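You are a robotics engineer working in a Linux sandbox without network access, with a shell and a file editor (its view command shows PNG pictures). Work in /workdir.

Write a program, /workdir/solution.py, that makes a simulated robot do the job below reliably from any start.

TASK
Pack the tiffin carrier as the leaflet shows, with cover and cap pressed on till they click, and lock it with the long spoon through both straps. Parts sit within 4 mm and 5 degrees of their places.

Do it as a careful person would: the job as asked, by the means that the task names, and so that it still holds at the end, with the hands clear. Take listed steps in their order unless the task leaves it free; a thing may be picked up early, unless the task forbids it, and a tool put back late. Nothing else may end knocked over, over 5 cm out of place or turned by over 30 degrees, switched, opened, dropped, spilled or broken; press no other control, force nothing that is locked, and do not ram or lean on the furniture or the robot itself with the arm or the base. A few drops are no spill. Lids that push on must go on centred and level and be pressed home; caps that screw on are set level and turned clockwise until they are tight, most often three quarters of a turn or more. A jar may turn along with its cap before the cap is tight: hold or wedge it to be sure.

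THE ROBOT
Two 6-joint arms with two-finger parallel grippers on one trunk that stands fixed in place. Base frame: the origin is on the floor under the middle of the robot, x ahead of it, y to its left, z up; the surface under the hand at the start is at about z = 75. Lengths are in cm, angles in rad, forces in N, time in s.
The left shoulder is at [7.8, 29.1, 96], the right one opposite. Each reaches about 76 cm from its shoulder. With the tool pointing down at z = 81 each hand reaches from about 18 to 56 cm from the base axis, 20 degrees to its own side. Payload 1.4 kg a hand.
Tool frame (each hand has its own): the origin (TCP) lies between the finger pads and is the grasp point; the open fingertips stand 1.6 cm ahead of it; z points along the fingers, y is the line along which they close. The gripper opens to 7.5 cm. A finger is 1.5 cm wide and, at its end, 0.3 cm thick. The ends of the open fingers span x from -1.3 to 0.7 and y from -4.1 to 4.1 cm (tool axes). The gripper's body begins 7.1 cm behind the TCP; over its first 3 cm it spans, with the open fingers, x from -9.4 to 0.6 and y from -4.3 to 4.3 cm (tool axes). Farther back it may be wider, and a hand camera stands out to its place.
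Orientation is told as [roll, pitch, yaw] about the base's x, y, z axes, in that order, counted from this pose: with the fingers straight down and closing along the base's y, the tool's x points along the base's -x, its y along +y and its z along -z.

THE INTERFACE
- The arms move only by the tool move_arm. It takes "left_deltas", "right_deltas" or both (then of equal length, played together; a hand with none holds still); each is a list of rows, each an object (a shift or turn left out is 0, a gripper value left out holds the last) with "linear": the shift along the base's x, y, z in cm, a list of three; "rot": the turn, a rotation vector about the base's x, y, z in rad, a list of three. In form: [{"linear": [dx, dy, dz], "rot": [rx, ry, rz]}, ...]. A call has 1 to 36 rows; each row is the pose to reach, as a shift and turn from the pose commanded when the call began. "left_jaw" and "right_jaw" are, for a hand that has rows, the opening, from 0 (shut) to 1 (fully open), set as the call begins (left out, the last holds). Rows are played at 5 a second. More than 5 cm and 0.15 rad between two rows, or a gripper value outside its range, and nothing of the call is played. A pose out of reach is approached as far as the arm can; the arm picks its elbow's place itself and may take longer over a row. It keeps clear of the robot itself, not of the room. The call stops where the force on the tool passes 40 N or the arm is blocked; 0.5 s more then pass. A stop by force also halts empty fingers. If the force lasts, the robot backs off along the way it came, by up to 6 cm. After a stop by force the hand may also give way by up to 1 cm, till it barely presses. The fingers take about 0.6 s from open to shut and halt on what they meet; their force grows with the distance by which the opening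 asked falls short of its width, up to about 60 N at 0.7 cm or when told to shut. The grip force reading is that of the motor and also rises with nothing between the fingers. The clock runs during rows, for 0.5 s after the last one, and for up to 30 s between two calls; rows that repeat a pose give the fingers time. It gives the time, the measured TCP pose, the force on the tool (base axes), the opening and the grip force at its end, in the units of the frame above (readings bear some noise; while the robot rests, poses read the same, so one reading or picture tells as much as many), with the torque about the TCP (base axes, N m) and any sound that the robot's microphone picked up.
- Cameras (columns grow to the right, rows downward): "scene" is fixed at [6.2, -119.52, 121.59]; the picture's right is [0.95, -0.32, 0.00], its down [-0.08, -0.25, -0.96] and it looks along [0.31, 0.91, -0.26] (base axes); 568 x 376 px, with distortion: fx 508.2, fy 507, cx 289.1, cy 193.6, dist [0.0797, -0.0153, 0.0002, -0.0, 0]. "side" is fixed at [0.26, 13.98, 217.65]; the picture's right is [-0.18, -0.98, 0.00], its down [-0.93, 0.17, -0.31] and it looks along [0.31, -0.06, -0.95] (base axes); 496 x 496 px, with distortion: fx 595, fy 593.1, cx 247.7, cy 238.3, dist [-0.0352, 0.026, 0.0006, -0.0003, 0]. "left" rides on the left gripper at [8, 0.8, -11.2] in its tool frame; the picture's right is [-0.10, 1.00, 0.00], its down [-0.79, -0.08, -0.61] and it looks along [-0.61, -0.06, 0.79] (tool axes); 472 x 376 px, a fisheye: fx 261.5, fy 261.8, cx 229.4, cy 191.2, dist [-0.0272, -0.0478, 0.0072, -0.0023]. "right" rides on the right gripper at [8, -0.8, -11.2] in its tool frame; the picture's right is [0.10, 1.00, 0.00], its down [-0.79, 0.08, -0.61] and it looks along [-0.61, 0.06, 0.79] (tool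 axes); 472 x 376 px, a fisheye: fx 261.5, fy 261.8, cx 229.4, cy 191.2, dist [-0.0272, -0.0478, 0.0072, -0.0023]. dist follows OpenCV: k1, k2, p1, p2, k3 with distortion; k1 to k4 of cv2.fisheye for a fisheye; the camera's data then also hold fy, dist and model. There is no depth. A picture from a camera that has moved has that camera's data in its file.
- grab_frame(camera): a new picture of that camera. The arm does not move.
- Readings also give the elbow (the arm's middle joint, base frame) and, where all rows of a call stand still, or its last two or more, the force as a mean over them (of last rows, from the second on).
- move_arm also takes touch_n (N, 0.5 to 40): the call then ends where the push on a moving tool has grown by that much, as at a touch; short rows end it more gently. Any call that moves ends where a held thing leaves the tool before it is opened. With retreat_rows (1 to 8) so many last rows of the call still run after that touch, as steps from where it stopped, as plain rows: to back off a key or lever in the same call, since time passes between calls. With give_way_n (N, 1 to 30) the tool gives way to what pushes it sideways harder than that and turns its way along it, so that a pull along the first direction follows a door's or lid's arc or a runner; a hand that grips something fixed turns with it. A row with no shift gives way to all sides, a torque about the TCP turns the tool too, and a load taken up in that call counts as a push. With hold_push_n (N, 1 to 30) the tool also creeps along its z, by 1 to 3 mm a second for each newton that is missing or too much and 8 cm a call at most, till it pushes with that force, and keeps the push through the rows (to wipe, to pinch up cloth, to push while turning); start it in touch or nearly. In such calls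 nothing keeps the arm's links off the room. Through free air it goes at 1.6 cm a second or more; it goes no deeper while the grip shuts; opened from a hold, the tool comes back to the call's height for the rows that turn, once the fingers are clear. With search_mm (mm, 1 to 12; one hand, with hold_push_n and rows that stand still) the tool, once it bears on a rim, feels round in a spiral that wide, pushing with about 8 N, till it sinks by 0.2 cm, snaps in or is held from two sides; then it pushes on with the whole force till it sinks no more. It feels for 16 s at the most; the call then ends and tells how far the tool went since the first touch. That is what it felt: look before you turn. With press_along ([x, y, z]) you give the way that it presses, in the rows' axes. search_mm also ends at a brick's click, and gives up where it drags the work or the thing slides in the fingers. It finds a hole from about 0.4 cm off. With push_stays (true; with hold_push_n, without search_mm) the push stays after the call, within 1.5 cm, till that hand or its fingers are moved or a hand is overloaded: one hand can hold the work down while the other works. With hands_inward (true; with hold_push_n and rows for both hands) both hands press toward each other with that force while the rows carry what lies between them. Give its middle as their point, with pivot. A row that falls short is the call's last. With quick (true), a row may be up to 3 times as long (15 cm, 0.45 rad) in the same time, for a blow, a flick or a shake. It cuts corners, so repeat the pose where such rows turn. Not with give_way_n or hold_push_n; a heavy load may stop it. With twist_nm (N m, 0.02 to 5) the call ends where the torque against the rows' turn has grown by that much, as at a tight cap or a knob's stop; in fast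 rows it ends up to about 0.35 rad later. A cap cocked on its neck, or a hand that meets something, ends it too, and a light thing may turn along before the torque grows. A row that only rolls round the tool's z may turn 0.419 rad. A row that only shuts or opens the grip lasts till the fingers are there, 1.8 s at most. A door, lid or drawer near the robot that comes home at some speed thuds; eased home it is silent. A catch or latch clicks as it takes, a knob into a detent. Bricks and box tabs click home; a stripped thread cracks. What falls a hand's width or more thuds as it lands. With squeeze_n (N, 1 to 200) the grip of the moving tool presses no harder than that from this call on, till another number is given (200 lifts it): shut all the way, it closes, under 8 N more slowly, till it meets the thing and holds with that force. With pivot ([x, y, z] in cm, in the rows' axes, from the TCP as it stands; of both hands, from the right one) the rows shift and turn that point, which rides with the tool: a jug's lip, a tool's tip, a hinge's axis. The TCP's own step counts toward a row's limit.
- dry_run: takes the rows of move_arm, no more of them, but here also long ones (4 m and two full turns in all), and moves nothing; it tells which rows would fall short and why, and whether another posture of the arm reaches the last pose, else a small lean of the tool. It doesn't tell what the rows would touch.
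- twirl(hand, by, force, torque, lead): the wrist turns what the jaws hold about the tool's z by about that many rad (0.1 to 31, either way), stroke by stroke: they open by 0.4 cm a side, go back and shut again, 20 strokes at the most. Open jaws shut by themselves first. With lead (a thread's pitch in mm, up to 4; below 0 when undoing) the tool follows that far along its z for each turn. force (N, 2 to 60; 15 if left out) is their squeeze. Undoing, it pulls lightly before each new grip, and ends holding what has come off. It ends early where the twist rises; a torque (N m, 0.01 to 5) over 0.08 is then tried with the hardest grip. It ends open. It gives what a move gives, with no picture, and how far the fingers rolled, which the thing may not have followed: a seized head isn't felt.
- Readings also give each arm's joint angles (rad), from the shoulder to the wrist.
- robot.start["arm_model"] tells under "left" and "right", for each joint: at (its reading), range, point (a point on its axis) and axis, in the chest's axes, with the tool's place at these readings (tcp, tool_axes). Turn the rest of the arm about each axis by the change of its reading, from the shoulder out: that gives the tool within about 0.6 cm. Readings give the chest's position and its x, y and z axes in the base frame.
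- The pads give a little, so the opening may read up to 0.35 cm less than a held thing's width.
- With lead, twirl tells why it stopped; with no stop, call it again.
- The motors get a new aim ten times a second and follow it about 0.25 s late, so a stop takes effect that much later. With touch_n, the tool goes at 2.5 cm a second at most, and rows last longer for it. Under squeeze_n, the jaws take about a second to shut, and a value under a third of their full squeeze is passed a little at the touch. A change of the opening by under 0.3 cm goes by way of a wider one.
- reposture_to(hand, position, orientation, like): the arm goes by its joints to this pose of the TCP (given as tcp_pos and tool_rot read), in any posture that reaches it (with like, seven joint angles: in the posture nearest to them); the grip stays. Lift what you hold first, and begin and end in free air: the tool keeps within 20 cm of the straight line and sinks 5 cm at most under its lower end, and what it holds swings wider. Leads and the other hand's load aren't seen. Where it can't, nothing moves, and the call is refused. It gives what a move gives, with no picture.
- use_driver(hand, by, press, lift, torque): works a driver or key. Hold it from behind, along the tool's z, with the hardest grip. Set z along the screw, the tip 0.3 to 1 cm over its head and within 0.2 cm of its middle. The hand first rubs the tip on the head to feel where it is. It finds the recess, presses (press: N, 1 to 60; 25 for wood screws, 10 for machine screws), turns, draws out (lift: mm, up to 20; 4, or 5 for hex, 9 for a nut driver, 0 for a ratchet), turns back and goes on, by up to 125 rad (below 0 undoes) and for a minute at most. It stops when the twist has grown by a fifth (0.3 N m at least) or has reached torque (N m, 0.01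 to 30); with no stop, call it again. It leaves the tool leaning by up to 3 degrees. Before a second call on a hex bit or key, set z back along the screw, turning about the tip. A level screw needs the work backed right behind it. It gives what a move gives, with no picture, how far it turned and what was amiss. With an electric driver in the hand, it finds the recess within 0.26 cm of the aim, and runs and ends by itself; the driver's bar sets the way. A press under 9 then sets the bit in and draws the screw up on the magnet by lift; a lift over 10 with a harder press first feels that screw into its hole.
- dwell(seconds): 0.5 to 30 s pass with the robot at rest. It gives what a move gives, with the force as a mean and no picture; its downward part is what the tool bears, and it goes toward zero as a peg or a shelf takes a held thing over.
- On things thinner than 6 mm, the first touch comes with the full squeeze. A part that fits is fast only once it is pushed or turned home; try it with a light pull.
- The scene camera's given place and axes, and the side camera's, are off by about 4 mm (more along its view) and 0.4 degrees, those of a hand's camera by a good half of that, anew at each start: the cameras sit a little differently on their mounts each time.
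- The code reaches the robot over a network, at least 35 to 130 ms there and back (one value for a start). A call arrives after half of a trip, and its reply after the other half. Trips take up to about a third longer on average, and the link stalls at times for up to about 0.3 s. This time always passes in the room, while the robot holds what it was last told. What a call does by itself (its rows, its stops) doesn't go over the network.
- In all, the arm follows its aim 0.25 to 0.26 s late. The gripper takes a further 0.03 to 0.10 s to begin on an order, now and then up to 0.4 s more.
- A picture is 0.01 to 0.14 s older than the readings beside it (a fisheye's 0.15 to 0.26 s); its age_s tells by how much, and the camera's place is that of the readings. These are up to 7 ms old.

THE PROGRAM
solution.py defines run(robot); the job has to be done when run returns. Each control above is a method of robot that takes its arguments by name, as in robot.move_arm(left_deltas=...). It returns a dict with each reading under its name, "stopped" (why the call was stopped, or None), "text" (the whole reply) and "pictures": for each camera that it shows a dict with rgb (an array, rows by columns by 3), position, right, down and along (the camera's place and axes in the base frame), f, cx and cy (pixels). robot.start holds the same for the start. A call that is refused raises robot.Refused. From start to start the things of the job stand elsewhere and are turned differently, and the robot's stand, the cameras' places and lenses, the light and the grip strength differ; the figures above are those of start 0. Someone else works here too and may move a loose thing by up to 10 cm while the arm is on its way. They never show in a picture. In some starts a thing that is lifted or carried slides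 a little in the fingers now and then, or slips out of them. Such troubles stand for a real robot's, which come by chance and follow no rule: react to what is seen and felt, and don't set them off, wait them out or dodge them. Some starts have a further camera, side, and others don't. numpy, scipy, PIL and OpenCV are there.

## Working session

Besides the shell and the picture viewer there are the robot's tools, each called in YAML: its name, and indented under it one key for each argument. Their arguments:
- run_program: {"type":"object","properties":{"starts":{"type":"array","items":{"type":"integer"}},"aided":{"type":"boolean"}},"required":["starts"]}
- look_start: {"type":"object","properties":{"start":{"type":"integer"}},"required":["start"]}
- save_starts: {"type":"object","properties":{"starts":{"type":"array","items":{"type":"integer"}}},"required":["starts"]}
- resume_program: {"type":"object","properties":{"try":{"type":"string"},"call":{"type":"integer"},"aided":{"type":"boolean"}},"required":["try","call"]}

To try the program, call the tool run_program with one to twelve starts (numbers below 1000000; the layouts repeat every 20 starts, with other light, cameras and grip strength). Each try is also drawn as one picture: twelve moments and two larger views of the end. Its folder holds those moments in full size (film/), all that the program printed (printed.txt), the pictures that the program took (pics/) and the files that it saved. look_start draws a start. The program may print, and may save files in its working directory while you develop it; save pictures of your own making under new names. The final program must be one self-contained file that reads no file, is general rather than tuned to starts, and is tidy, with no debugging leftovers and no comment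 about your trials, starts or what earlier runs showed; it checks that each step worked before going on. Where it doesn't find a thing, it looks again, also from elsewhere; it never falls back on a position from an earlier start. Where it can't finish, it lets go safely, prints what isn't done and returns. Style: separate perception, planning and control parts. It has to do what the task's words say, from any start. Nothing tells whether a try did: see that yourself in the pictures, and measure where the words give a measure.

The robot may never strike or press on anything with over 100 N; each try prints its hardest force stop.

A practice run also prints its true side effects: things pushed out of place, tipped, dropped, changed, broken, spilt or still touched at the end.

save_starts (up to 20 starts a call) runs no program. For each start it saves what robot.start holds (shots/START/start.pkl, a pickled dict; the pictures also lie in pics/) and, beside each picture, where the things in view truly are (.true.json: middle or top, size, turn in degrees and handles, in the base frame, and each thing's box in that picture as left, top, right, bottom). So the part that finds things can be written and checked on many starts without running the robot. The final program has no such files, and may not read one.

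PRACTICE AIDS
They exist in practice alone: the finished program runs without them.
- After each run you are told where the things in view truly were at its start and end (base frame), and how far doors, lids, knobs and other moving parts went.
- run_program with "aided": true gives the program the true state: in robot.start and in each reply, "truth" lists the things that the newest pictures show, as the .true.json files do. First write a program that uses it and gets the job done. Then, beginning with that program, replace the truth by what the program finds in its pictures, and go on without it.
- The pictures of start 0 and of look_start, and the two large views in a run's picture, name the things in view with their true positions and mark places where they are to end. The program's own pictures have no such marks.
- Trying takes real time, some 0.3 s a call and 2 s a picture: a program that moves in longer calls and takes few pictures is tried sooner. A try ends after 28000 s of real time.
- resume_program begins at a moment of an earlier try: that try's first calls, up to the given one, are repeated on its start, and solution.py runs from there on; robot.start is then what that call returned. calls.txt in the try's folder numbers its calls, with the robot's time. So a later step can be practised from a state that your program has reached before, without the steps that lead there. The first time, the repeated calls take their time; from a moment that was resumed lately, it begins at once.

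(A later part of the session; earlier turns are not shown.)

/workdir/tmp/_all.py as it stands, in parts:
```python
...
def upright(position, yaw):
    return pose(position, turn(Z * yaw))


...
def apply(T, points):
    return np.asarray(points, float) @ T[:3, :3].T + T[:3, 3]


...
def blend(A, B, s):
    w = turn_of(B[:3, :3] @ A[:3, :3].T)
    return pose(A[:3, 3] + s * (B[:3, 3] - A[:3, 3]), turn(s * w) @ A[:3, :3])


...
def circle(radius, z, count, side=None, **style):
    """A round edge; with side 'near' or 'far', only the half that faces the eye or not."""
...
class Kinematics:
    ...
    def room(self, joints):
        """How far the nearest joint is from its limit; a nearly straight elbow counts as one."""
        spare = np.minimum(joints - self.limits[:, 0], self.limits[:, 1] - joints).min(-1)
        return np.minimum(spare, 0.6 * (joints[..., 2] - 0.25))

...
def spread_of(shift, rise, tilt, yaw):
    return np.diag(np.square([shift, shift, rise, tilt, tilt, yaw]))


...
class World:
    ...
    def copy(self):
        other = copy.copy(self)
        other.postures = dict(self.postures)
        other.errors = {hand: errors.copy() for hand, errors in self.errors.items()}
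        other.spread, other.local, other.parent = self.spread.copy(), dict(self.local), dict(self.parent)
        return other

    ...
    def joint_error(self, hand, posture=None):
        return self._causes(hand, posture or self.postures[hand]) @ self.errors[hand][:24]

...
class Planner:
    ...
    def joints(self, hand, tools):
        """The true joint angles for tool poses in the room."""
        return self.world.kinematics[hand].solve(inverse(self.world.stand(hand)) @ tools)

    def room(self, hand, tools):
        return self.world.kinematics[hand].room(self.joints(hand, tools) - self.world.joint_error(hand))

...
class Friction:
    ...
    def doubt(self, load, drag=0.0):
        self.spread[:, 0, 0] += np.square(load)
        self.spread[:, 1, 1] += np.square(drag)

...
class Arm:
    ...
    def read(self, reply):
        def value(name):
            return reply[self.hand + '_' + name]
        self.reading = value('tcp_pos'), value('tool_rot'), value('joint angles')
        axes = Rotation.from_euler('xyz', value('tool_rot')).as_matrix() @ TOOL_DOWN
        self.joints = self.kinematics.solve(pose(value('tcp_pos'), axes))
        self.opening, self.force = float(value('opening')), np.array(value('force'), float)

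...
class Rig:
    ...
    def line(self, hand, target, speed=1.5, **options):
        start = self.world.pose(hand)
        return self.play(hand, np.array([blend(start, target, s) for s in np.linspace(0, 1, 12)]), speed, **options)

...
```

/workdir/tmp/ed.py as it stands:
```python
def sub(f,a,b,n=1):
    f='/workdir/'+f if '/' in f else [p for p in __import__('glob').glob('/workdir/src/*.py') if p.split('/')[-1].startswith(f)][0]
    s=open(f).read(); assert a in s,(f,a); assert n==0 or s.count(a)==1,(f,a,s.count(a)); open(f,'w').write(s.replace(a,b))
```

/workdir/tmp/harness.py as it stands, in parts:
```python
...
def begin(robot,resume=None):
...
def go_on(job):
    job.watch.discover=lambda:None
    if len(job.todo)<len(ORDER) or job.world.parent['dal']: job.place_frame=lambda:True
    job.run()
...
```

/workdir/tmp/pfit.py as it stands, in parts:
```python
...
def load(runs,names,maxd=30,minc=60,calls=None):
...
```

```bash
cd /workdir && export OMP_NUM_THREADS=1 OPENBLAS_NUM_THREADS=1 && cat > tmp/d1.py <<'E'
from dev import *
K,out=pickle.load(open('/workdir/runs/022_start0/dry.pkl','rb'))
last=None
for c,A,B,t in out:
    m=re.search(r'\(row (\d): (.*?); short by ([\d.]+) cm and ([\d.]+)',t)
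    if c[:3]!=last: print('\nb%.1f z%d yaw%.2f:'%c[:3],end=''); last=c[:3]
    if not m: print('   ok ',end=''); continue
    why=m.group(2); k='B' if 'body' in why else 'J' if 'joint' in why or 'limit' in why else '?'
    if k=='?': W=why
    print(' %s%s%4.1f'%(m.group(1),k,8+float(m.group(3))),end='')
print(); print(set(re.sub(r'[\d.]+','#',t)[:150] for *_,t in out))
E
cd tmp; python d1.py
```

```text
b0.0 z78 yaw0.00: 2B12.7 2B14.4 2B16.9 2B25.0 2B26.3
b0.0 z78 yaw0.25: 2B12.7 2B14.1 2B16.5 2B24.8 2B26.2
b0.0 z78 yaw0.50: 2B13.1 2B14.0 2B16.0 2B24.0 2B25.2
b0.0 z78 yaw0.90: 2B15.0 2B15.7 2B16.5 2B21.0 2B21.9
b0.0 z78 yaw1.50: 2B16.5 2B16.7 2B16.8 2B16.8 2J17.7
b0.0 z78 yaw-0.50: 2B13.1 2B14.1 2B15.2 2B23.2 2B24.4
b0.0 z83 yaw0.00: 2B14.5 2B16.9 2B18.6 2B18.9 2B26.3
b0.0 z83 yaw0.25: 2B14.4 2B16.8 2B18.4 2B18.3 2B26.2
b0.0 z83 yaw0.50: 2B13.7 2B15.6 2B15.7 2B16.8 2B25.2
b0.0 z83 yaw0.90: 2B14.5 2B14.9 2B15.3 2B16.0 2B21.9
b0.0 z83 yaw1.50: 2B15.5 2B15.5 2B15.6 2B15.8 2J17.7
b0.0 z83 yaw-0.50: 2B13.3 2B13.6 2B14.1 2B14.9 2B24.4
b0.0 z88 yaw0.00: 2B13.7 2B16.3 2B18.8 2B21.4 2B21.0
b0.0 z88 yaw0.25: 2B13.6 2B15.9 2B18.4 2B21.1 2B20.6
b0.0 z88 yaw0.50: 2B12.3 2B13.8 2B15.8 2B16.8 2B17.2
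b0.0 z88 yaw0.90: 2B 9.4 2B11.0 2B12.3 2B13.3 2B13.1
b0.0 z88 yaw1.50: 2B12.7 2B13.1 2B13.3 2B13.1 2J17.7
b0.0 z88 yaw-0.50: 2B10.8 2B11.1 2B13.3 2B14.0 2B14.4
b0.0 z93 yaw0.00: 2B10.2 2B12.4 2B16.1 2B20.0 2B22.9
b0.0 z93 yaw0.25: 2B 9.9 2B11.8 2B15.2 2B19.3 2B22.5
b0.0 z93 yaw0.50: 2B 9.0 2B 9.1 2B10.6 2B14.0 2B18.3
b0.0 z93 yaw0.90: 2B10.2 2B10.8 2B11.5 2B12.5 2B13.7
b0.0 z93 yaw1.50: 2B11.9 2B12.1 2B12.3 2B12.4 2J17.7
b0.0 z93 yaw-0.50:   ok  2B 8.8 2B 9.5 2B10.6 2B12.6
b0.0 z98 yaw0.00: 1J17.1   ok    ok  2B11.8 2B20.5
b0.0 z98 yaw0.25: 1J16.0   ok    ok    ok  2B19.4
b0.0 z98 yaw0.50: 1J14.7 2B 8.4   ok    ok  2J10.3
b0.0 z98 yaw0.90: 2B10.3 2B10.2 2B 9.8 2J 8.8 2J12.6
b0.0 z98 yaw1.50: 2B10.4 2B10.7 2B10.8 2J13.8 2J20.9
b0.0 z98 yaw-0.50: 1J17.1 2B 8.7   ok    ok  2J10.3
b0.0 z103 yaw0.00: 1J22.4 1J16.9 2J10.3   ok    ok 
b0.0 z103 yaw0.25: 1J22.4 1J15.8 2J10.5   ok  2J 9.8
b0.0 z103 yaw0.50: 1J22.4 1J15.8 2J11.2 2J 9.2 2J11.5
b0.0 z103 yaw0.90: 1J21.5 1J14.0 2J13.3 2J12.5 2J15.2
b0.0 z103 yaw1.50: 1J16.9 1J10.5 1J 8.9 1J 9.6 1J11.6
b0.0 z103 yaw-0.50: 1J23.1 1J16.9 2J11.2 2J 9.2 2J11.6
b-1.1 z80 yaw0.00: 1?29.2 1?22.8
b-1.1 z80 yaw0.90: 1?25.1 1?23.6
b-1.1 z80 yaw-0.90: 1?30.4 1?23.2
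b-1.1 z90 yaw0.00: 1?24.4 1?12.1
b-1.1 z90 yaw0.90: 1?23.3 1?14.2
b-1.1 z90 yaw-0.90: 1?25.1 1?23.9
b-1.1 z102 yaw0.00: 1?21.7 1?20.2
b-1.1 z102 yaw0.90: 1?20.8 1?17.2
b-1.1 z102 yaw-0.90: 1?22.2 1?20.9
b-0.7 z80 yaw0.00: 1?10.8 2B26.8
b-0.7 z80 yaw0.90: 2B16.2 2B30.7
b-0.7 z80 yaw-0.90: 1?17.3 2B21.9
b-0.7 z90 yaw0.00: 1?12.8 2B21.4
b-0.7 z90 yaw0.90: 2B11.1 1?13.6
b-0.7 z90 yaw-0.90: 1?15.3 2B13.5
b-0.7 z102 yaw0.00: 1J11.1   ok 
b-0.7 z102 yaw0.90: 1J 9.1 1?11.4
b-0.7 z102 yaw-0.90: 1?12.2 2J11.6
b0.7 z80 yaw0.00: 2B17.1 2B27.6
b0.7 z80 yaw0.90: 2B21.7 2B21.8
b0.7 z80 yaw-0.90: 2B16.3 2B19.5
b0.7 z90 yaw0.00: 2B15.3 2B21.4
b0.7 z90 yaw0.90: 2B11.1 2B13.6
b0.7 z90 yaw-0.90: 2B11.5 2B13.7
b0.7 z102 yaw0.00: 1J11.3   ok 
b0.7 z102 yaw0.90: 1J 9.2 2J12.0
b0.7 z102 yaw-0.90: 1J 9.1 2J11.9
{'left hand would fall short: row #, # (row #: joint # at its end (# is at the shoulder); short by # cm and # rad; no clear posture reaches the last pos', 'left hand would fall short: row # (row #: the arm would meet the other arm; short by # cm and # rad; another posture of the arm reaches the last pose)', 'every row is in reach', 'left hand would fall short: row #, # (row #: the arm would meet the other arm; short by # cm and # rad; no clear posture reaches the last pose from he', "left hand would fall short: row # (row #: the arm would meet the robot's body; short by # cm and # rad; no clear posture reaches the last pose from he", 'left hand would fall short: row # (row #: joint # at its end (# is at the shoulder); short by # cm and # rad; no clear posture reaches the last pose f'}
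```

```bash
cd /workdir/tmp && export OMP_NUM_THREADS=1 OPENBLAS_NUM_THREADS=1 && cat > d2.py <<'E'
from dev import *
K,out=pickle.load(open('/workdir/runs/022_start0/dry.pkl','rb'))
D=[]
for c,A,B,t in out:
    m=re.search(r'\(row (\d): (.*?); short by ([\d.]+) cm and ([\d.]+)',t)
    if m and m.group(1)=='2' and 'body' in m.group(2):
        T=blend(B,A,float(m.group(3))/26); D.append((c,T))
im=np.full((800,1400,3),255,np.uint8)
for c,T in D:
    cam=apply(T,(8,0.8,-11.2))-K.base*(1,1,0)
    col={0:(255,0,0),0.25:(255,120,0),0.5:(0,160,0),-0.5:(0,200,200),0.9:(0,0,255),-0.9:(0,0,120),1.5:(160,0,160)}[c[2]]
    cv2.circle(im,(int(50+20*np.hypot(*cam[:2])),int(780-18*(cam[2]-75))),5 if c[0]==0 else 3,col,-1)
    cv2.circle(im,(int(750+20*cam[0]),int(780-18*(cam[2]-75))),5 if c[0]==0 else 3,col,-1)
for z in range(75,118,5): cv2.putText(im,str(z),(0,int(785-18*(z-75))),0,.5,(0,0,0)); cv2.line(im,(30,780-18*(z-75)),(1400,780-18*(z-75)),(220,220,220))
for r in range(0,30,5):
    for o in (50,750): cv2.line(im,(o+20*r,0),(o+20*r,800),(220,220,220)); cv2.putText(im,str(r),(o+20*r,795),0,.5,(0,0,0))
cv2.imwrite('a.jpg',im[:,:,::-1]); pickle.dump((K,D),open('selfc.pkl','wb'))
E
python d2.py
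```

```text
(no output)
```

View /workdir/tmp/a.jpg

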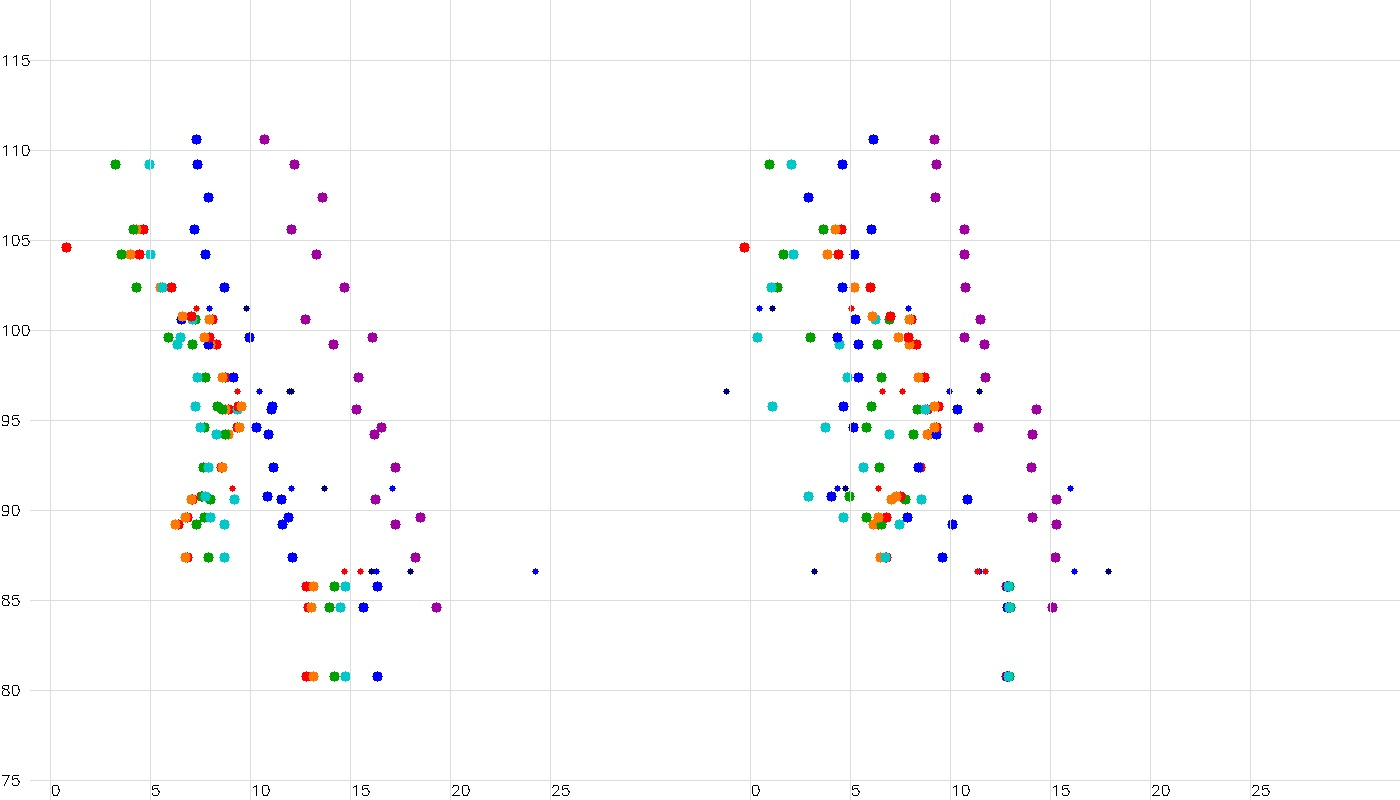

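```bash
cd /workdir/tmp && export OMP_NUM_THREADS=1 OPENBLAS_NUM_THREADS=1 && python - <<'E'
from ed import sub
sub('e_','''    def jacobian(self''','''    def body_gap(self, tools):
        """How far the camera and the ends of the gripper's rail stay from the shoulder and from the platform under it."""
        gaps = []
        for point, radius in (((8, 0, -11.2), 2.7), ((0, 4.3, -6), 1.5), ((0, -4.3, -6), 1.5)):
            x, y, z = np.moveaxis(tools[..., :3, :3] @ point + tools[..., :3, 3], -1, 0)
            shoulder = np.maximum(np.hypot(x - self.base[0], y - self.base[1]) - 7, z - self.base[2] - 8)
            platform = np.maximum(x - self.base[0] - 10.6 - np.clip(20 - np.abs(y), 0, 4), z - self.base[2] + 11.3)
            gaps.append(np.minimum(shoulder, platform) - radius)
        return np.min(gaps, 0)

    def jacobian(self''')
sub('i_','''        return self.world.kinematics[hand].room(self.joints(hand, tools) - self.world.joint_error(hand))
''','''        """How much spare the arm has, in rad at its joints; a centimetre from its own body counts as 0.07."""
        arm = self.world.kinematics[hand]
        return np.minimum(arm.room(self.joints(hand, tools) - self.world.joint_error(hand)), 0.07 * arm.body_gap(tools))
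''')
sub('k_','''        reply = self.robot.move_arm(**options)
        self.read(reply)
''','''        try:
            reply = self.robot.move_arm(**options)
        except self.robot.Refused as refusal:
            self.astray = True
            return str(refusal)
        self.read(reply)
''')
sub('k_','''        if reply.get('stopped'):
            self.command, self.bend, self.astray = self.joints.copy(), np.zeros(6), True
            self.friction.doubt(0.008)
        return reply.get('stopped')
''','''        stopped = reply.get('stopped') or ('out of reach' in reply['text'] and 'the %s hand fell short' % self.hand)
        if stopped:
            self.command, self.bend, self.astray = self.joints.copy(), np.zeros(6), True
            self.friction.doubt(0.008)
        return stopped or None
''')
E
cat > d3.py <<'E'
from dev import *
K,D=pickle.load(open('selfc.pkl','rb'))
g=np.array([K.body_gap(T) for c,T in D]); print(np.percentile(g,[0,10,50,90,97,100])); print([(c,round(x,1)) for (c,T),x in zip(D,g) if x>0.6])
E
python d3.py; cat q2.py
```

```text
[-4.31 -2.82 -0.91  0.29  2.2   2.71]
[((0.0, 83, 0.9, -0.2), np.float64(2.2)), ((0.0, 83, 0.9, 0), np.float64(2.0)), ((0.0, 83, 0.9, 0.2), np.float64(2.3)), ((0.0, 83, 0.9, 0.45), np.float64(2.2)), ((0.0, 83, 1.5, -0.2), np.float64(2.7)), ((0.0, 83, 1.5, 0), np.float64(2.7)), ((0.0, 83, 1.5, 0.2), np.float64(2.7)), ((0.0, 83, 1.5, 0.45), np.float64(2.2))]
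from dev import *
from multiprocessing import Pool
def one(st):
    W,views=survey_data(st); E,L=pickle.load(open('cal.pkl','rb'))[st]; W.errors=E
    for n,T in L.items(): W.put(n,T,spread_of(.05,.05,.003,.01))
    P=Planner(W); out='%2d '%(st%20); t0=time.time()
    def do(t):
        if t.final: b=SEATS[t.name][0]; W.put(t.name,inverse(W.pose(b))@t.goal,spread_of(.05,.05,.003,.01),b)
        else: W.put(t.name,t.goal,spread_of(.05,.05,.003,.01))
        return ' %s%s:%.1f'%(t.name,t.hand[0].upper(),t.cost)+('' if t.final else '->(%.0f,%.0f,%.0f,%.0f)'%(*t.goal[:3,3],np.degrees(yaw_of(t.goal))))
    for _ in range(4):
        t=P.toward_station()
        if t is None: break
        out+=do(t)
        if t.name=='frame': break
    out+=' |'
    for n in ORDER:
        for _ in range(3):
            t=P.toward_seat(n)
            if t is None: out+=' %s NONE'%n; b=SEATS[n][0]; W.put(n,seat_poses(n)[0],spread_of(.05,.05,.003,.01),b); break
            out+=do(t)
            if t.final: break
    return out+' %.0fs'%(time.time()-t0)
if __name__=='__main__':
    with Pool(2) as p:
        for r in p.imap(one,[20+int(a) for a in sys.argv[1:]] or range(20,40)): print(r,flush=True)
```

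```bash
cd /workdir/tmp && export OMP_NUM_THREADS=1 OPENBLAS_NUM_THREADS=1 && sed -i 's/((0, 4.3, -6), 1.5), ((0, -4.3, -6), 1.5)/((0, 5.7, -6), 1.5), ((0, -5.7, -6), 1.5)/' ../src/e_kinematics.py && python d3.py && python q2.py && cd .. && cat > solution.py <<'E'
import sys; sys.path.insert(0,'/workdir/tmp')
from harness import *
def run(robot):
    job,_=begin(robot,('019_start23',171))
    job.world.put('pot',upright((24,29,75.8),0),spread_of(3,.5,.2,1)); job.watch.lost.add('pot')
    job.ATTEMPTS=4
    go_on(job)
E
```

```text
[-4.31 -2.82 -1.13 -0.17  1.53  2.16]
[((0.0, 83, 0.9, -0.2), np.float64(2.2)), ((0.0, 83, 0.9, 0), np.float64(2.0)), ((0.0, 83, 0.9, 0.2), np.float64(1.9)), ((0.0, 83, 0.9, 0.45), np.float64(1.5)), ((0.0, 83, 1.5, -0.2), np.float64(1.5)), ((0.0, 83, 1.5, 0), np.float64(1.3)), ((0.0, 83, 1.5, 0.2), np.float64(1.4)), ((0.0, 83, 1.5, 0.45), np.float64(1.7))]
 0  frameR:6.8->(45,-2,75,-23) | dalL:1.5 coverR:0.7 riceR:1.4 breadL:0.2 potL:2.7 capL:1.6 lidR:1.2 spoonR:0.3 3s
 1  frameR:3.8->(39,-4,75,-90) | dalL:1.1 coverL:0.5 riceR:0.7 breadL:0.0 potL:1.3 capL:1.1 lidR:0.0 spoonR:0.9 3s
 2  coverR:2.9->(47,-19,76,-90) frameR:7.6->(39,5,75,0) | dalL:1.2 coverR:0.5 riceL:0.5 breadL:0.0 potL:3.4 capL:1.1 lidR:0.2 spoonR:1.0 7s
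 3  | dalL:1.2 coverL:0.3 riceL:0.8 breadL:0.0 potL:3.3 capL:2.0 lidR:0.3 spoonR:0.5 4s
 4  frameL:8.8->(40,-5,75,0) | dalR:1.5 coverL:0.6 riceR:0.5 breadL:0.1 potL:11.2 capR:1.2 lidR:0.3 spoonR:0.5 4s
 5  riceR:0.4->(44,-20,76,0) frameL:8.0->(41,-1,75,180) | dalR:1.1 coverL:0.4 riceR:0.5 breadL:0.0 potL:1.1 capL:3.5 lidR:0.2 spoonR:1.3 7s
 6  frameR:10.3->(43,-6,75,-23) | dalL:1.1 coverR:0.5 riceR:0.6 breadL:0.1 potL:2.9 capR:5.2 lidR:1.3 spoonR:0.3 4s
 7  frameR:8.2->(46,-12,75,-113) | dalR:1.7 coverR:0.3 riceR:0.5 breadL:1.6 potL:3.7 capR:1.8 lidR:0.0 spoonR:1.8 3s
 8  frameR:8.0->(36,-10,75,0) | dalR:1.6 coverL:0.5 riceR:0.5 breadL:0.1 potL:1.4 capL:1.5 lidR:0.0 spoonR:2.9 3s
 9  frameR:31.6->(42,-12,75,-113) | dalL:1.1 coverL:0.9 riceR:0.5 breadL:0.6 potL:2.0 capR:1.1 lidR:1.0 spoon NONE 4s
10  dalL:1.2->(48,12,76,0) frameR:10.5->(42,-11,75,-113) | dalL:1.1 coverL:0.9 riceR:0.5 breadL:0.7 potL:3.1 capL:1.9 lidR:0.0 spoonR:4.2 6s
11  frameR:4.8->(40,-0,75,-90) | dalR:2.2 coverL:0.3 riceR:0.5 breadL:0.4 potL:1.1 capL:1.8 lidR:0.7 spoonR:0.2 4s
12  dalL:1.8->(50,26,76,0) frameL:10.1->(41,0,75,180) | dalL:1.1 coverL:0.3 riceR:0.5 breadL:0.0 potL:1.1 capL:6.3 lidR:0.2 spoonR:1.3 8s
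13  frameL:4.9->(34,-2,75,180) | dalL:2.8 coverL:0.2 riceR:0.5 breadL:0.0 potL:0.9 capL:1.0 lidR:0.2 spoonR:1.0 3s
14  capR:1.0->(40,-34,76,0) frameR:7.0->(37,-7,75,0) | dalR:2.7 coverL:0.5 riceR:0.5 breadL:0.1 potL:1.4 capR:1.0 lidR:0.0 spoonR:2.2 8s
15  frameR:9.1->(45,-6,75,-68) | dalL:2.3 coverR:0.9 riceR:0.7 breadL:0.3 potL:3.4 capL:1.8 lidR:0.0 spoonR:2.6 3s
16  | dalR:1.7 coverL:0.8 riceR:0.5 breadL:0.4 potL:1.6 capL:1.3 lidR:0.0 spoonR:1.6 3s
17  | dalL:2.3 coverL:0.9 riceL:0.7 breadL:0.3 potL:1.9 capL:2.2 lidR:1.0 spoonR:1.1 3s
18  coverL:0.6->(46,8,76,180) frameR:5.3->(31,-4,75,-90) | dalL:1.7 coverL:1.4 riceR:0.5 breadL:0.0 potR:1.3 capL:1.1 lidR:0.0 spoonR:1.7 7s
19  frameL:5.0->(39,5,75,90) | dalL:1.9 coverL:0.2 riceL:0.7 breadL:1.2 potL:2.3 capL:1.0 lidR:0.2 spoonR:0.2 3s
```

resume_program:
  try: "019_start23"
  call: 171
  aided: true

```text
start 23: the program ran to its end; ended at 741 s after 201 calls; force stops 0; side effects: none; picture: runs/023_start23/film.png
truly, at the start (base frame, cm): carrier frame middle [42.2, 3.1, 82.6], turned -89.0 degrees; dal tin middle [40.1, 19.0, 77.8], turned 94.0 degrees; rice tin middle [31.3, -12.8, 77.8], turned -74.0 degrees; bread tin middle [30.1, 39.0, 77.8], turned -90.0 degrees; pickle pot middle [24.7, 28.9, 77.1], turned -159.0 degrees; carrier lid middle [31.3, -33.6, 77.8], turned 30.0 degrees; locking spoon middle [46.2, -21.3, 76.9], turned -84.0 degrees; dal cover middle [40.9, 33.3, 76.5], turned 178.0 degrees; pot cap middle [29.3, 3.8, 75.5], turned 52.0 degrees; second tiffin board middle [40.5, -24.0, 76.0], turned -84.0 degrees; first tiffin board middle [35.8, 31.0, 75.4], turned -90.0 degrees; tumbler middle [53.0, 19.5, 79.6], turned -90.0 degrees; teaspoon middle [49.5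, 33.0, 75.7], turned -84.0 degrees; leaflet middle [66.0, -21.5, 88.3], turned -90.0 degrees; toothpick holder middle [27.8, -46.1, 76.4], turned -46.0 degrees; mug middle [66.5, 17.5, 79.7], turned 110.0 degrees
truly, at the end (base frame, cm): carrier frame middle [42.1, 3.1, 82.6], turned -89.0 degrees; dal tin middle [42.0, 3.2, 77.4], turned 91.0 degrees; rice tin middle [42.0, 3.1, 81.4], turned -89.0 degrees; bread tin middle [42.0, 3.2, 85.4], turned 91.0 degrees; pickle pot middle [42.0, 3.2, 85.1], turned -66.0 degrees; carrier lid middle [42.2, 3.0, 89.4], turned 91.0 degrees; locking spoon middle [42.2, 1.7, 88.3], turned -89.0 degrees; pot cap middle [42.0, 3.2, 86.2], turned -171.0 degrees; holder cap middle [25.4, -48.4, 76.4], turned -49.0 degrees; toothpick holder middle [27.8, -46.1, 76.4], turned -46.0 degrees; curry plate middle [29.6, -61.7, 76.4], turned -50.0 degrees; first tiffin board middle [35.8, 31.0, 75.4], turned -90.0 degrees; jug lid middle [48.2, -70.2, 97.0], turned 28.0 degrees; water jug middle [46.0, -71.4, 85.9], turned 28.0 degrees; second tiffin board middle [40.5, -24.0, 76.0], turned -84.0 degrees; teaspoon middle [49.5, 33.0, 75.7], turned -84.0 degrees
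The carrier is packed and locked.
```

```bash
cd /workdir && cat runs/023_start23/calls.log | cut -c1-200 | sed 's/ board[12] [0-9./]*//g' | head -150
```

```text
172 move l 19  [34.36, 17.05, 93.81] [0.2, -0.5, 0.0] 1.28  
173 move l 19  [24.55, 28.46, 90.18] [1.3, 0.0, 0.1] 1.28  
175 move l 19  [24.06, 28.44, 97.5] [-0.2, -0.3, -0.4] 1.28  
176 move l 19  [23.07, 28.33, 89.87] [0.3, 0.2, -0.4] 1.28  
== find pot True [24.76 28.93 76.  ]
== pick pot left 3.0 final
178 move l 19 {'left_jaw': 0.7466666666666666} [24.25, 29.26, 84.93] [1.1, -0.1, -0.1] 5.57  
179 look l  pot 0.94/85/3 dal 0.83/118/2 rice 0.79/95/2 bread 0.83/160/1 frame 0.89/206/5
180 move l 11  [24.96, 29.47, 81.43] [0.2, 0.3, 1.0] 5.57  
181 look l  pot 0.88/86/1 dal 0.83/92/1 rice 0.78/89/0 bread 0.74/145/0 frame 0.95/184/2
182 move l 6  [24.76, 29.45, 81.33] [-0.2, 0.6, 1.4] 5.57  
183 move l 9  [24.62, 29.18, 80.03] [-0.9, 0.4, 0.3] 5.57  
184 move l 10  [24.87, 29.29, 79.17] [0.7, -0.7, -0.3] 5.57  
185 move l 4 {'left_jaw': 0.0} [24.78, 29.31, 79.17] [0.5, -1.1, 0.6] 3.45  
186 move l 13  [24.9, 29.35, 81.77] [0.9, 0.5, -0.5] 3.45  
187 look l  pot 0.77/63/1 dal 0.84/117/1 rice 0.77/100/1 bread 0.76/147/0 frame 0.90/188/2
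   held [-0.09 -0.18 -0.06 -0.01  0.03  0.01]
[ck 187]
188 move l 24  [30.97, 22.36, 87.35] [-0.4, 0.5, -0.2] 3.45  
189 move l 24  [34.16, 12.47, 92.95] [-1.5, 0.3, -0.6] 3.45  
190 move l 24  [41.64, 3.09, 95.38] [-1.1, 0.7, -0.1] 3.45  
191 look l  pot 0.82/61/2 frame 0.91/175/4 bread 0.91/190/3 lid 0.92/76/0 dal 0.67/93/1 rice 0.73/109/2 spoon 0.93/104/0
       pot [ 0.2  -0.22  7.86 -3.14 -0.75  0.86] sd [0.05 0.06 0.06 0.98 1.07 4.85] 
192 move l 14  [41.52, 2.93, 91.94] [-0.3, 0.5, 0.4] 3.45  
193 look l  pot 0.85/61/0 frame 0.91/174/2 bread 0.92/174/2 lid 0.94/71/0 dal 0.66/101/1 rice 0.75/105/1 spoon 0.94/104/0
       pot [ 0.1  -0.    4.44  0.16 -0.56 -0.09] sd [0.03 0.05 0.05 0.74 0.8  4.84] 
194 move l 16  [41.59, 2.75, 88.61] [-0.2, 0.0, 0.3] 3.45  
195 look l  pot 0.89/61/3 frame 0.81/130/0 bread 0.92/175/2 dal 0.66/105/1 rice 0.79/106/1 spoon 0.93/107/0
       pot [-0.06 -0.07  1.08  0.84  0.36  0.89] sd [0.03 0.04 0.04 0.62 0.68 4.84] 
196 move l 6  [41.51, 2.76, 88.41] [-1.1, 1.4, -0.5] 3.45  
197 move l 6  [41.5, 2.89, 88.27] [-0.3, 0.6, -0.6] 3.45  
198 move l 6  [41.5, 2.98, 88.39] [-0.5, -0.9, -1.0] 3.45  
199 move l 6  [41.46, 2.87, 88.39] [-1.2, 0.4, 0.6] 3.45  
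200 move l 6  [41.73, 2.79, 88.63] [0.2, 0.0, -0.5] 3.45  
201 move l 6  [41.72, 2.76, 88.59] [-0.5, 0.2, -0.1] 3.45  
202 move l 6  [41.42, 2.82, 88.55] [-0.9, 0.4, -0.3] 3.45  
203 move l 6  [41.73, 2.89, 88.53] [-1.4, 0.7, -0.4] 3.45  
204 move l 6  [41.52, 2.81, 88.52] [0.0, -0.3, -0.3] 3.45  
205 look l  pot 0.89/61/2 frame 0.89/116/1 bread 0.92/170/3 lid 0.92/60/1 dal 0.65/102/1 rice 0.78/103/2 spoon 0.93/104/1
       pot [-0.   -0.01  0.92  1.56  0.73 -3.68] sd [0.03 0.03 0.04 0.55 0.61 4.84] 
206 move l 14  [41.37, 2.32, 87.91] [0.0, 1.3, 5.1] 3.45  
207 look l  pot 0.92/61/1 frame 0.88/115/2 bread 0.93/166/1 dal 0.68/108/1 rice 0.83/111/0 spoon 0.93/110/1
       pot [-0.32  0.    0.32  0.33  0.48 -0.72] sd [0.04 0.05 0.04 0.79 0.83 4.95] 
208 move l 6  [41.46, 2.8, 88.38] [-0.6, 0.3, -0.4] 3.45  
209 look l  pot 0.91/61/0 frame 0.83/118/0 bread 0.92/169/1 dal 0.68/107/0 rice 0.83/104/1 spoon 0.92/110/1
       pot [-0.05  0.04  0.68  0.78  0.18  0.39] sd [0.03 0.04 0.04 0.63 0.69 4.94] 
210 move l 6  [41.58, 2.92, 88.69] [-0.5, 0.1, -1.1] 3.45  
211 move l 6  [41.59, 2.99, 88.59] [-0.2, -1.4, -0.9] 3.45  
212 move l 6  [41.59, 2.89, 88.58] [-0.3, 0.4, -0.2] 3.45  
213 look l  pot 0.88/61/1 frame 0.85/129/1 bread 0.89/173/1 dal 0.67/105/1 rice 0.80/106/0 spoon 0.93/108/1
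       pot [ 0.02 -0.1   0.98  0.66  0.44  0.52] sd [0.03 0.03 0.04 0.56 0.61 4.94] 
214 move l 6  [41.45, 2.85, 88.58] [-0.2, 0.0, -0.3] 3.45  
215 move l 6  [41.48, 2.79, 88.84] [-2.5, 1.5, -1.2] 3.45  
216 move l 6  [41.47, 2.91, 88.76] [-0.7, 0.6, -1.2] 3.45  
217 look l  pot 0.89/61/0 frame 0.87/113/1 bread 0.91/172/1 lid 0.91/61/1 dal 0.66/102/1 rice 0.80/105/1 spoon 0.91/104/0
       pot [ 0.04  0.02  1.14  1.25  0.49 -4.85] sd [0.02 0.03 0.03 0.5  0.56 4.94] 
218 move l 15  [41.41, 2.55, 87.49] [0.2, 0.6, 2.9] 3.45  
219 look l  pot 0.92/56/0 frame 0.87/119/1 bread 0.94/164/1 dal 0.67/109/1 rice 0.86/107/0 spoon 0.91/111/1
       pot [-0.07 -0.1  -0.08 -0.35  0.13 -0.21] sd [0.04 0.05 0.04 0.78 0.81 5.05] 
220 move l 5  [41.4, 2.52, 87.48] [0.6, 1.1, 3.2] 3.45  
221 look l  pot 0.90/56/0 frame 0.88/116/0 bread 0.93/164/1 dal 0.66/108/1 rice 0.82/113/0 spoon 0.93/112/1
       pot [-0.08 -0.09 -0.07 -0.43 -0.    0.36] sd [0.04 0.05 0.05 0.83 0.86 5.14] 
222 move l 4 {'left_jaw': 0.5933333333333334} [41.31, 2.59, 87.29] [-0.1, 0.8, -0.2] 4.47  
223 look l  pot 0.93/78/4 frame 0.84/104/1 dal 0.66/109/0 rice 0.84/112/0 bread 0.91/156/1 spoon 0.89/112/1
224 move l 20  [41.31, 2.49, 95.09] [0.2, -0.8, -1.4] 4.47  
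225 look l  pot 0.97/86/1 frame 0.89/167/2 lid 0.94/80/0 dal 0.69/99/1 rice 0.76/104/1 bread 0.92/210/1 spoon 0.94/104/0
== seated pot [ 0.05 -0.04  0.4 ] 0.013 [-0.1  0.1  8.8]
[ck 225]
== pick cap left 1.9 final
226 move l 20 {'left_jaw': 0.8266666666666667} [33.38, 2.27, 94.88] [1.3, 0.4, -0.2] 6.15  
227 move l 20 {'left_jaw': 0.8266666666666667} [28.85, 3.01, 83.3] [-0.4, 0.2, -0.1] 6.15  
228 look l  cap 0.96/72/3 lid 0.93/215/2 dal 0.47/28/0 rice 0.69/26/1 bread 0.83/55/2
229 move l 10  [28.8, 3.07, 78.74] [0.0, -0.1, 0.2] 6.15  
230 look l  cap 0.95/73/1 lid 0.86/169/2 dal 0.59/33/1 rice 0.82/35/1 frame 0.80/22/0
231 move l 6  [28.81, 2.99, 78.4] [0.9, 0.2, 0.3] 6.15  
232 move l 8  [28.78, 3.04, 77.24] [0.2, -0.7, 0.7] 6.15  
233 move l 4 {'left_jaw': 0.0} [28.79, 3.02, 77.22] [0.2, 0.4, 2.1] 4.06  
234 move l 10  [28.83, 3.02, 79.69] [0.3, 0.4, -0.7] 4.06  
235 look l  cap 0.87/50/1 lid 0.90/180/0 dal 0.57/33/1 rice 0.79/27/1 bread 0.79/28/0 frame 0.83/21/1
   held [-0.03 -0.    0.22  0.01  0.01  0.01]
[ck 235]
236 move l 27  [25.88, 10.01, 88.97] [0.0, -0.4, -0.5] 4.06  
237 move l 27  [28.38, 12.3, 93.62] [-1.1, 1.3, 0.0] 4.06  
238 move l 27  [41.48, 2.62, 94.05] [-2.3, 2.0, -0.5] 4.06  
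239 look l  cap 0.82/50/0 frame 0.90/162/1 pot 0.95/70/1 dal 0.59/96/1 rice 0.73/107/1 bread 0.82/171/1 spoon 0.94/104/0
       cap [ 0.04 -0.07  5.78 -0.36  0.15  0.77] sd [0.07 0.06 0.08 1.53 1.5  7.3 ] 
240 move l 13  [41.54, 2.45, 91.71] [0.3, 0.1, 0.1] 4.06  
241 look l  cap 0.67/50/0 frame 0.90/172/3 pot 0.94/50/1 dal 0.63/99/1 rice 0.76/107/1 bread 0.83/165/1 spoon 0.94/104/0
       cap [-0.04 -0.01  3.5   0.11 -0.5  -0.72] sd [0.05 0.04 0.07 1.23 1.23 7.3 ] 
242 move l 14  [41.45, 2.44, 89.25] [1.0, -1.3, 0.7] 4.06  
243 look l  cap 0.94/50/0 frame 0.92/174/2 dal 0.61/112/1 rice 0.73/108/0 bread 0.87/175/1 spoon 0.94/111/0
       cap [ 0.06  0.13  0.98  0.25 -0.56 -0.06] sd [0.04 0.04 0.06 1.08 1.06 7.3 ] 
244 move l 6  [41.38, 2.52, 89.21] [0.4, -0.2, 0.8] 4.06  
245 move l 6  [41.53, 2.47, 89.43] [0.4, -0.3, 0.0] 4.06  
246 look l  cap 0.94/50/0 frame 0.89/185/1 dal 0.62/110/1 rice 0.72/108/0 bread 0.86/178/1 spoon 0.92/111/0
       cap [-0.02 -0.04  1.19 -1.    0.65  2.32] sd [0.04 0.03 0.06 0.99 0.97 7.3 ] 
247 move l 11  [41.73, 2.66, 88.1] [-1.0, 0.4, 2.8] 4.06  
248 look l  cap 0.92/50/0 frame 0.87/165/2 dal 0.63/113/1 rice 0.70/109/0 bread 0.83/168/0 spoon 0.92/112/0
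       cap [-0.07 -0.05 -0.06 -0.58  0.39 -0.4 ] sd [0.05 0.04 0.06 1.16 1.14 7.37] 
249 move l 5  [41.77, 2.66, 88.1] [-0.7, 0.9, 2.4] 4.06  
250 look l  cap 0.89/50/0 frame 0.86/168/2 dal 0.61/111/0 rice 0.73/108/0 bread 0.86/169/0 spoon 0.92/112/0
       cap [-0.09 -0.09 -0.08 -0.52  0.57  0.31] sd [0.05 0.04 0.06 1.22 1.19 7.44] 
251 move l 7  [41.74, 2.68, 87.83] [0.6, 0.1, 11.4] 4.06 [0.62 0.72 1.24 1.01 1.65 0.67] ['heard: snap']
252 move l 7  [41.75, 2.67, 87.96] [1.8, -0.9, 5.4] 4.06  
253 move l 4 {'left_jaw': 0.6746666666666666} [41.72, 2.65, 88.07] [0.1, 0.3, 0.3] 5.05  
254 look l  cap 0.91/72/5 frame 0.87/142/2 dal 0.62/110/0 rice 0.71/108/1 bread 0.85/167/2 pot 0.30/37/1 spoon 0.92/112/1
255 move l 17  [41.66, 2.72, 93.76] [-1.4, 0.5, -0.4] 5.05  
256 look l  cap 0.93/72/4 frame 0.86/166/1 dal 0.63/98/1 rice 0.72/109/1 bread 0.85/196/2 pot 0.13/74/0 spoon 0.94/104/0
== seated cap [ 0.01 -0.2   1.63] 0.020 [-0.1  0.1 10.7]
[ck 256]
== pick lid right 0.3 final
257 move l 30  [23.78, 46.48, 103.39] [-0.7, -0.9, -0.8] 5.05  
258 move r 30 {'right_jaw': 0.35200000000000004} [31.29, -33.33, 85.82] [0.0, -0.3, 0.5] 2.64  
259 look r  lid 0.91/209/8 spoon 0.84/71/10
260 move r 10  [31.33, -33.29, 82.35] [0.1, 0.1, -0.3] 2.64  
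261 look r  lid 0.88/209/3 spoon 0.82/66/3
262 move r 10  [31.35, -33.35, 80.85] [0.0, 0.4, -0.1] 2.64  
263 move r 10  [31.37, -33.34, 79.84] [-0.3, 0.7, 0.0] 2.64  
264 move r 4 {'right_jaw': 0.0} [31.32, -33.35, 79.81] [0.1, 1.1, 1.7] 0.7  
265 move r 13  [31.23, -33.23, 82.31] [-0.4, 0.0, -1.5] 0.7  
266 look r  lid 0.90/189/1 spoon 0.82/64/2
   held [ 0.08  0.09  0.1  -0.01 -0.02  0.02]
[ck 266]
267 move r 29  [39.24, -23.97, 97.25] [-1.2, -0.4, -0.9] 0.7  
268 move r 29  [42.03, 3.72, 95.62] [1.2, 0.2, 0.2] 0.7  
269 look r  lid 0.86/189/0 frame 0.84/79/2 cap 0.81/41/0 dal 0.60/82/1 rice 0.77/105/1 bread 0.83/146/0 pot 0.43/24/0 spoon 0.94/107/1
       lid [-0.04  0.04  3.95  0.29  0.17 -0.74] sd [0.04 0.04 0.05 0.65 0.58 0.64] 
270 move r 10  [41.96, 3.84, 94.58] [1.7, 1.2, -0.4] 0.7  
271 look r  lid 0.87/189/0 frame 0.86/63/1 cap 0.74/22/0 dal 0.60/88/1 rice 0.75/107/0 bread 0.83/139/0 spoon 0.96/107/1
       lid [0.04 0.13 2.8  0.72 0.52 0.27] sd [0.03 0.03 0.04 0.49 0.44 0.48] 
272 move r 6  [42.12, 3.7, 94.8] [-1.4, -0.2, -0.8] 0.7  
273 move r 6  [42.03, 3.76, 94.85] [1.5, 0.8, -1.0] 0.7  
274 look r  lid 0.87/189/0 frame 0.81/69/1 cap 0.73/30/1 dal 0.63/82/1 rice 0.78/105/1 bread 0.83/142/0 spoon 0.93/106/1
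       lid [-0.02  0.04  3.07 -0.14  0.27 -0.28] sd [0.03 0.03 0.03 0.41 0.37 0.4 ] 
275 move r 15  [41.94, 3.78, 93.53] [1.7, 1.5, -1.4] 0.7  
276 look r  lid 0.84/114/1 frame* 0.89/55/3 dal 0.50/104/4 rice 0.73/125/22 bread 0.77/131/6 spoon 0.92/109/1
       lid [-0.06  0.17  1.81  1.22  1.07 -0.74] sd [0.04 0.04 0.04 0.65 0.57 0.65] 
277 move r 12  [42.05, 3.81, 92.34] [0.6, 2.0, 0.0] 0.7  
278 look r  lid 0.81/102/0 frame 0.89/95/9 dal 0.65/103/2 rice 0.80/115/2 bread 0.77/123/1 spoon 0.92/107/1
       lid [ 0.09  0.06  0.6  -0.48 -0.07 -0.04] sd [0.04 0.04 0.04 0.63 0.56 0.64] 
279 move r 9  [42.28, 3.47, 91.69] [-0.6, -0.3, 1.6] 0.7  
280 look r  lid 0.80/110/3 frame 0.89/145/1 dal 0.66/109/1 rice 0.80/115/0 bread 0.75/111/1 spoon 0.94/107/1
       lid [-0.14 -0.03  0.05  0.72 -0.09  1.75] sd [0.03 0.04 0.04 0.62 0.56 0.63] 
281 move r 4 {'right_jaw': 0.22666666666666666} [42.36, 3.32, 91.47] [-0.3, -0.5, 0.2] 1.71  
282 look r  lid 0.81/126/3 frame 0.89/144/1 dal 0.66/109/1 rice 0.81/116/0 bread 0.82/115/0 spoon 0.94/107/0
283 move r 21  [42.37, 3.21, 97.64] [-1.3, -1.9, -0.8] 1.71  
284 look r  lid 0.88/138/10 frame 0.86/87/0 dal 0.69/64/1 rice 0.67/79/0 bread 0.76/97/0 spoon 0.92/102/0
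== seated lid [-0.12 -0.09 12.39] 0.003 [ 0.1  -0.1  12.45]
[ck 284]
== pick spoon right 0.5 final
```

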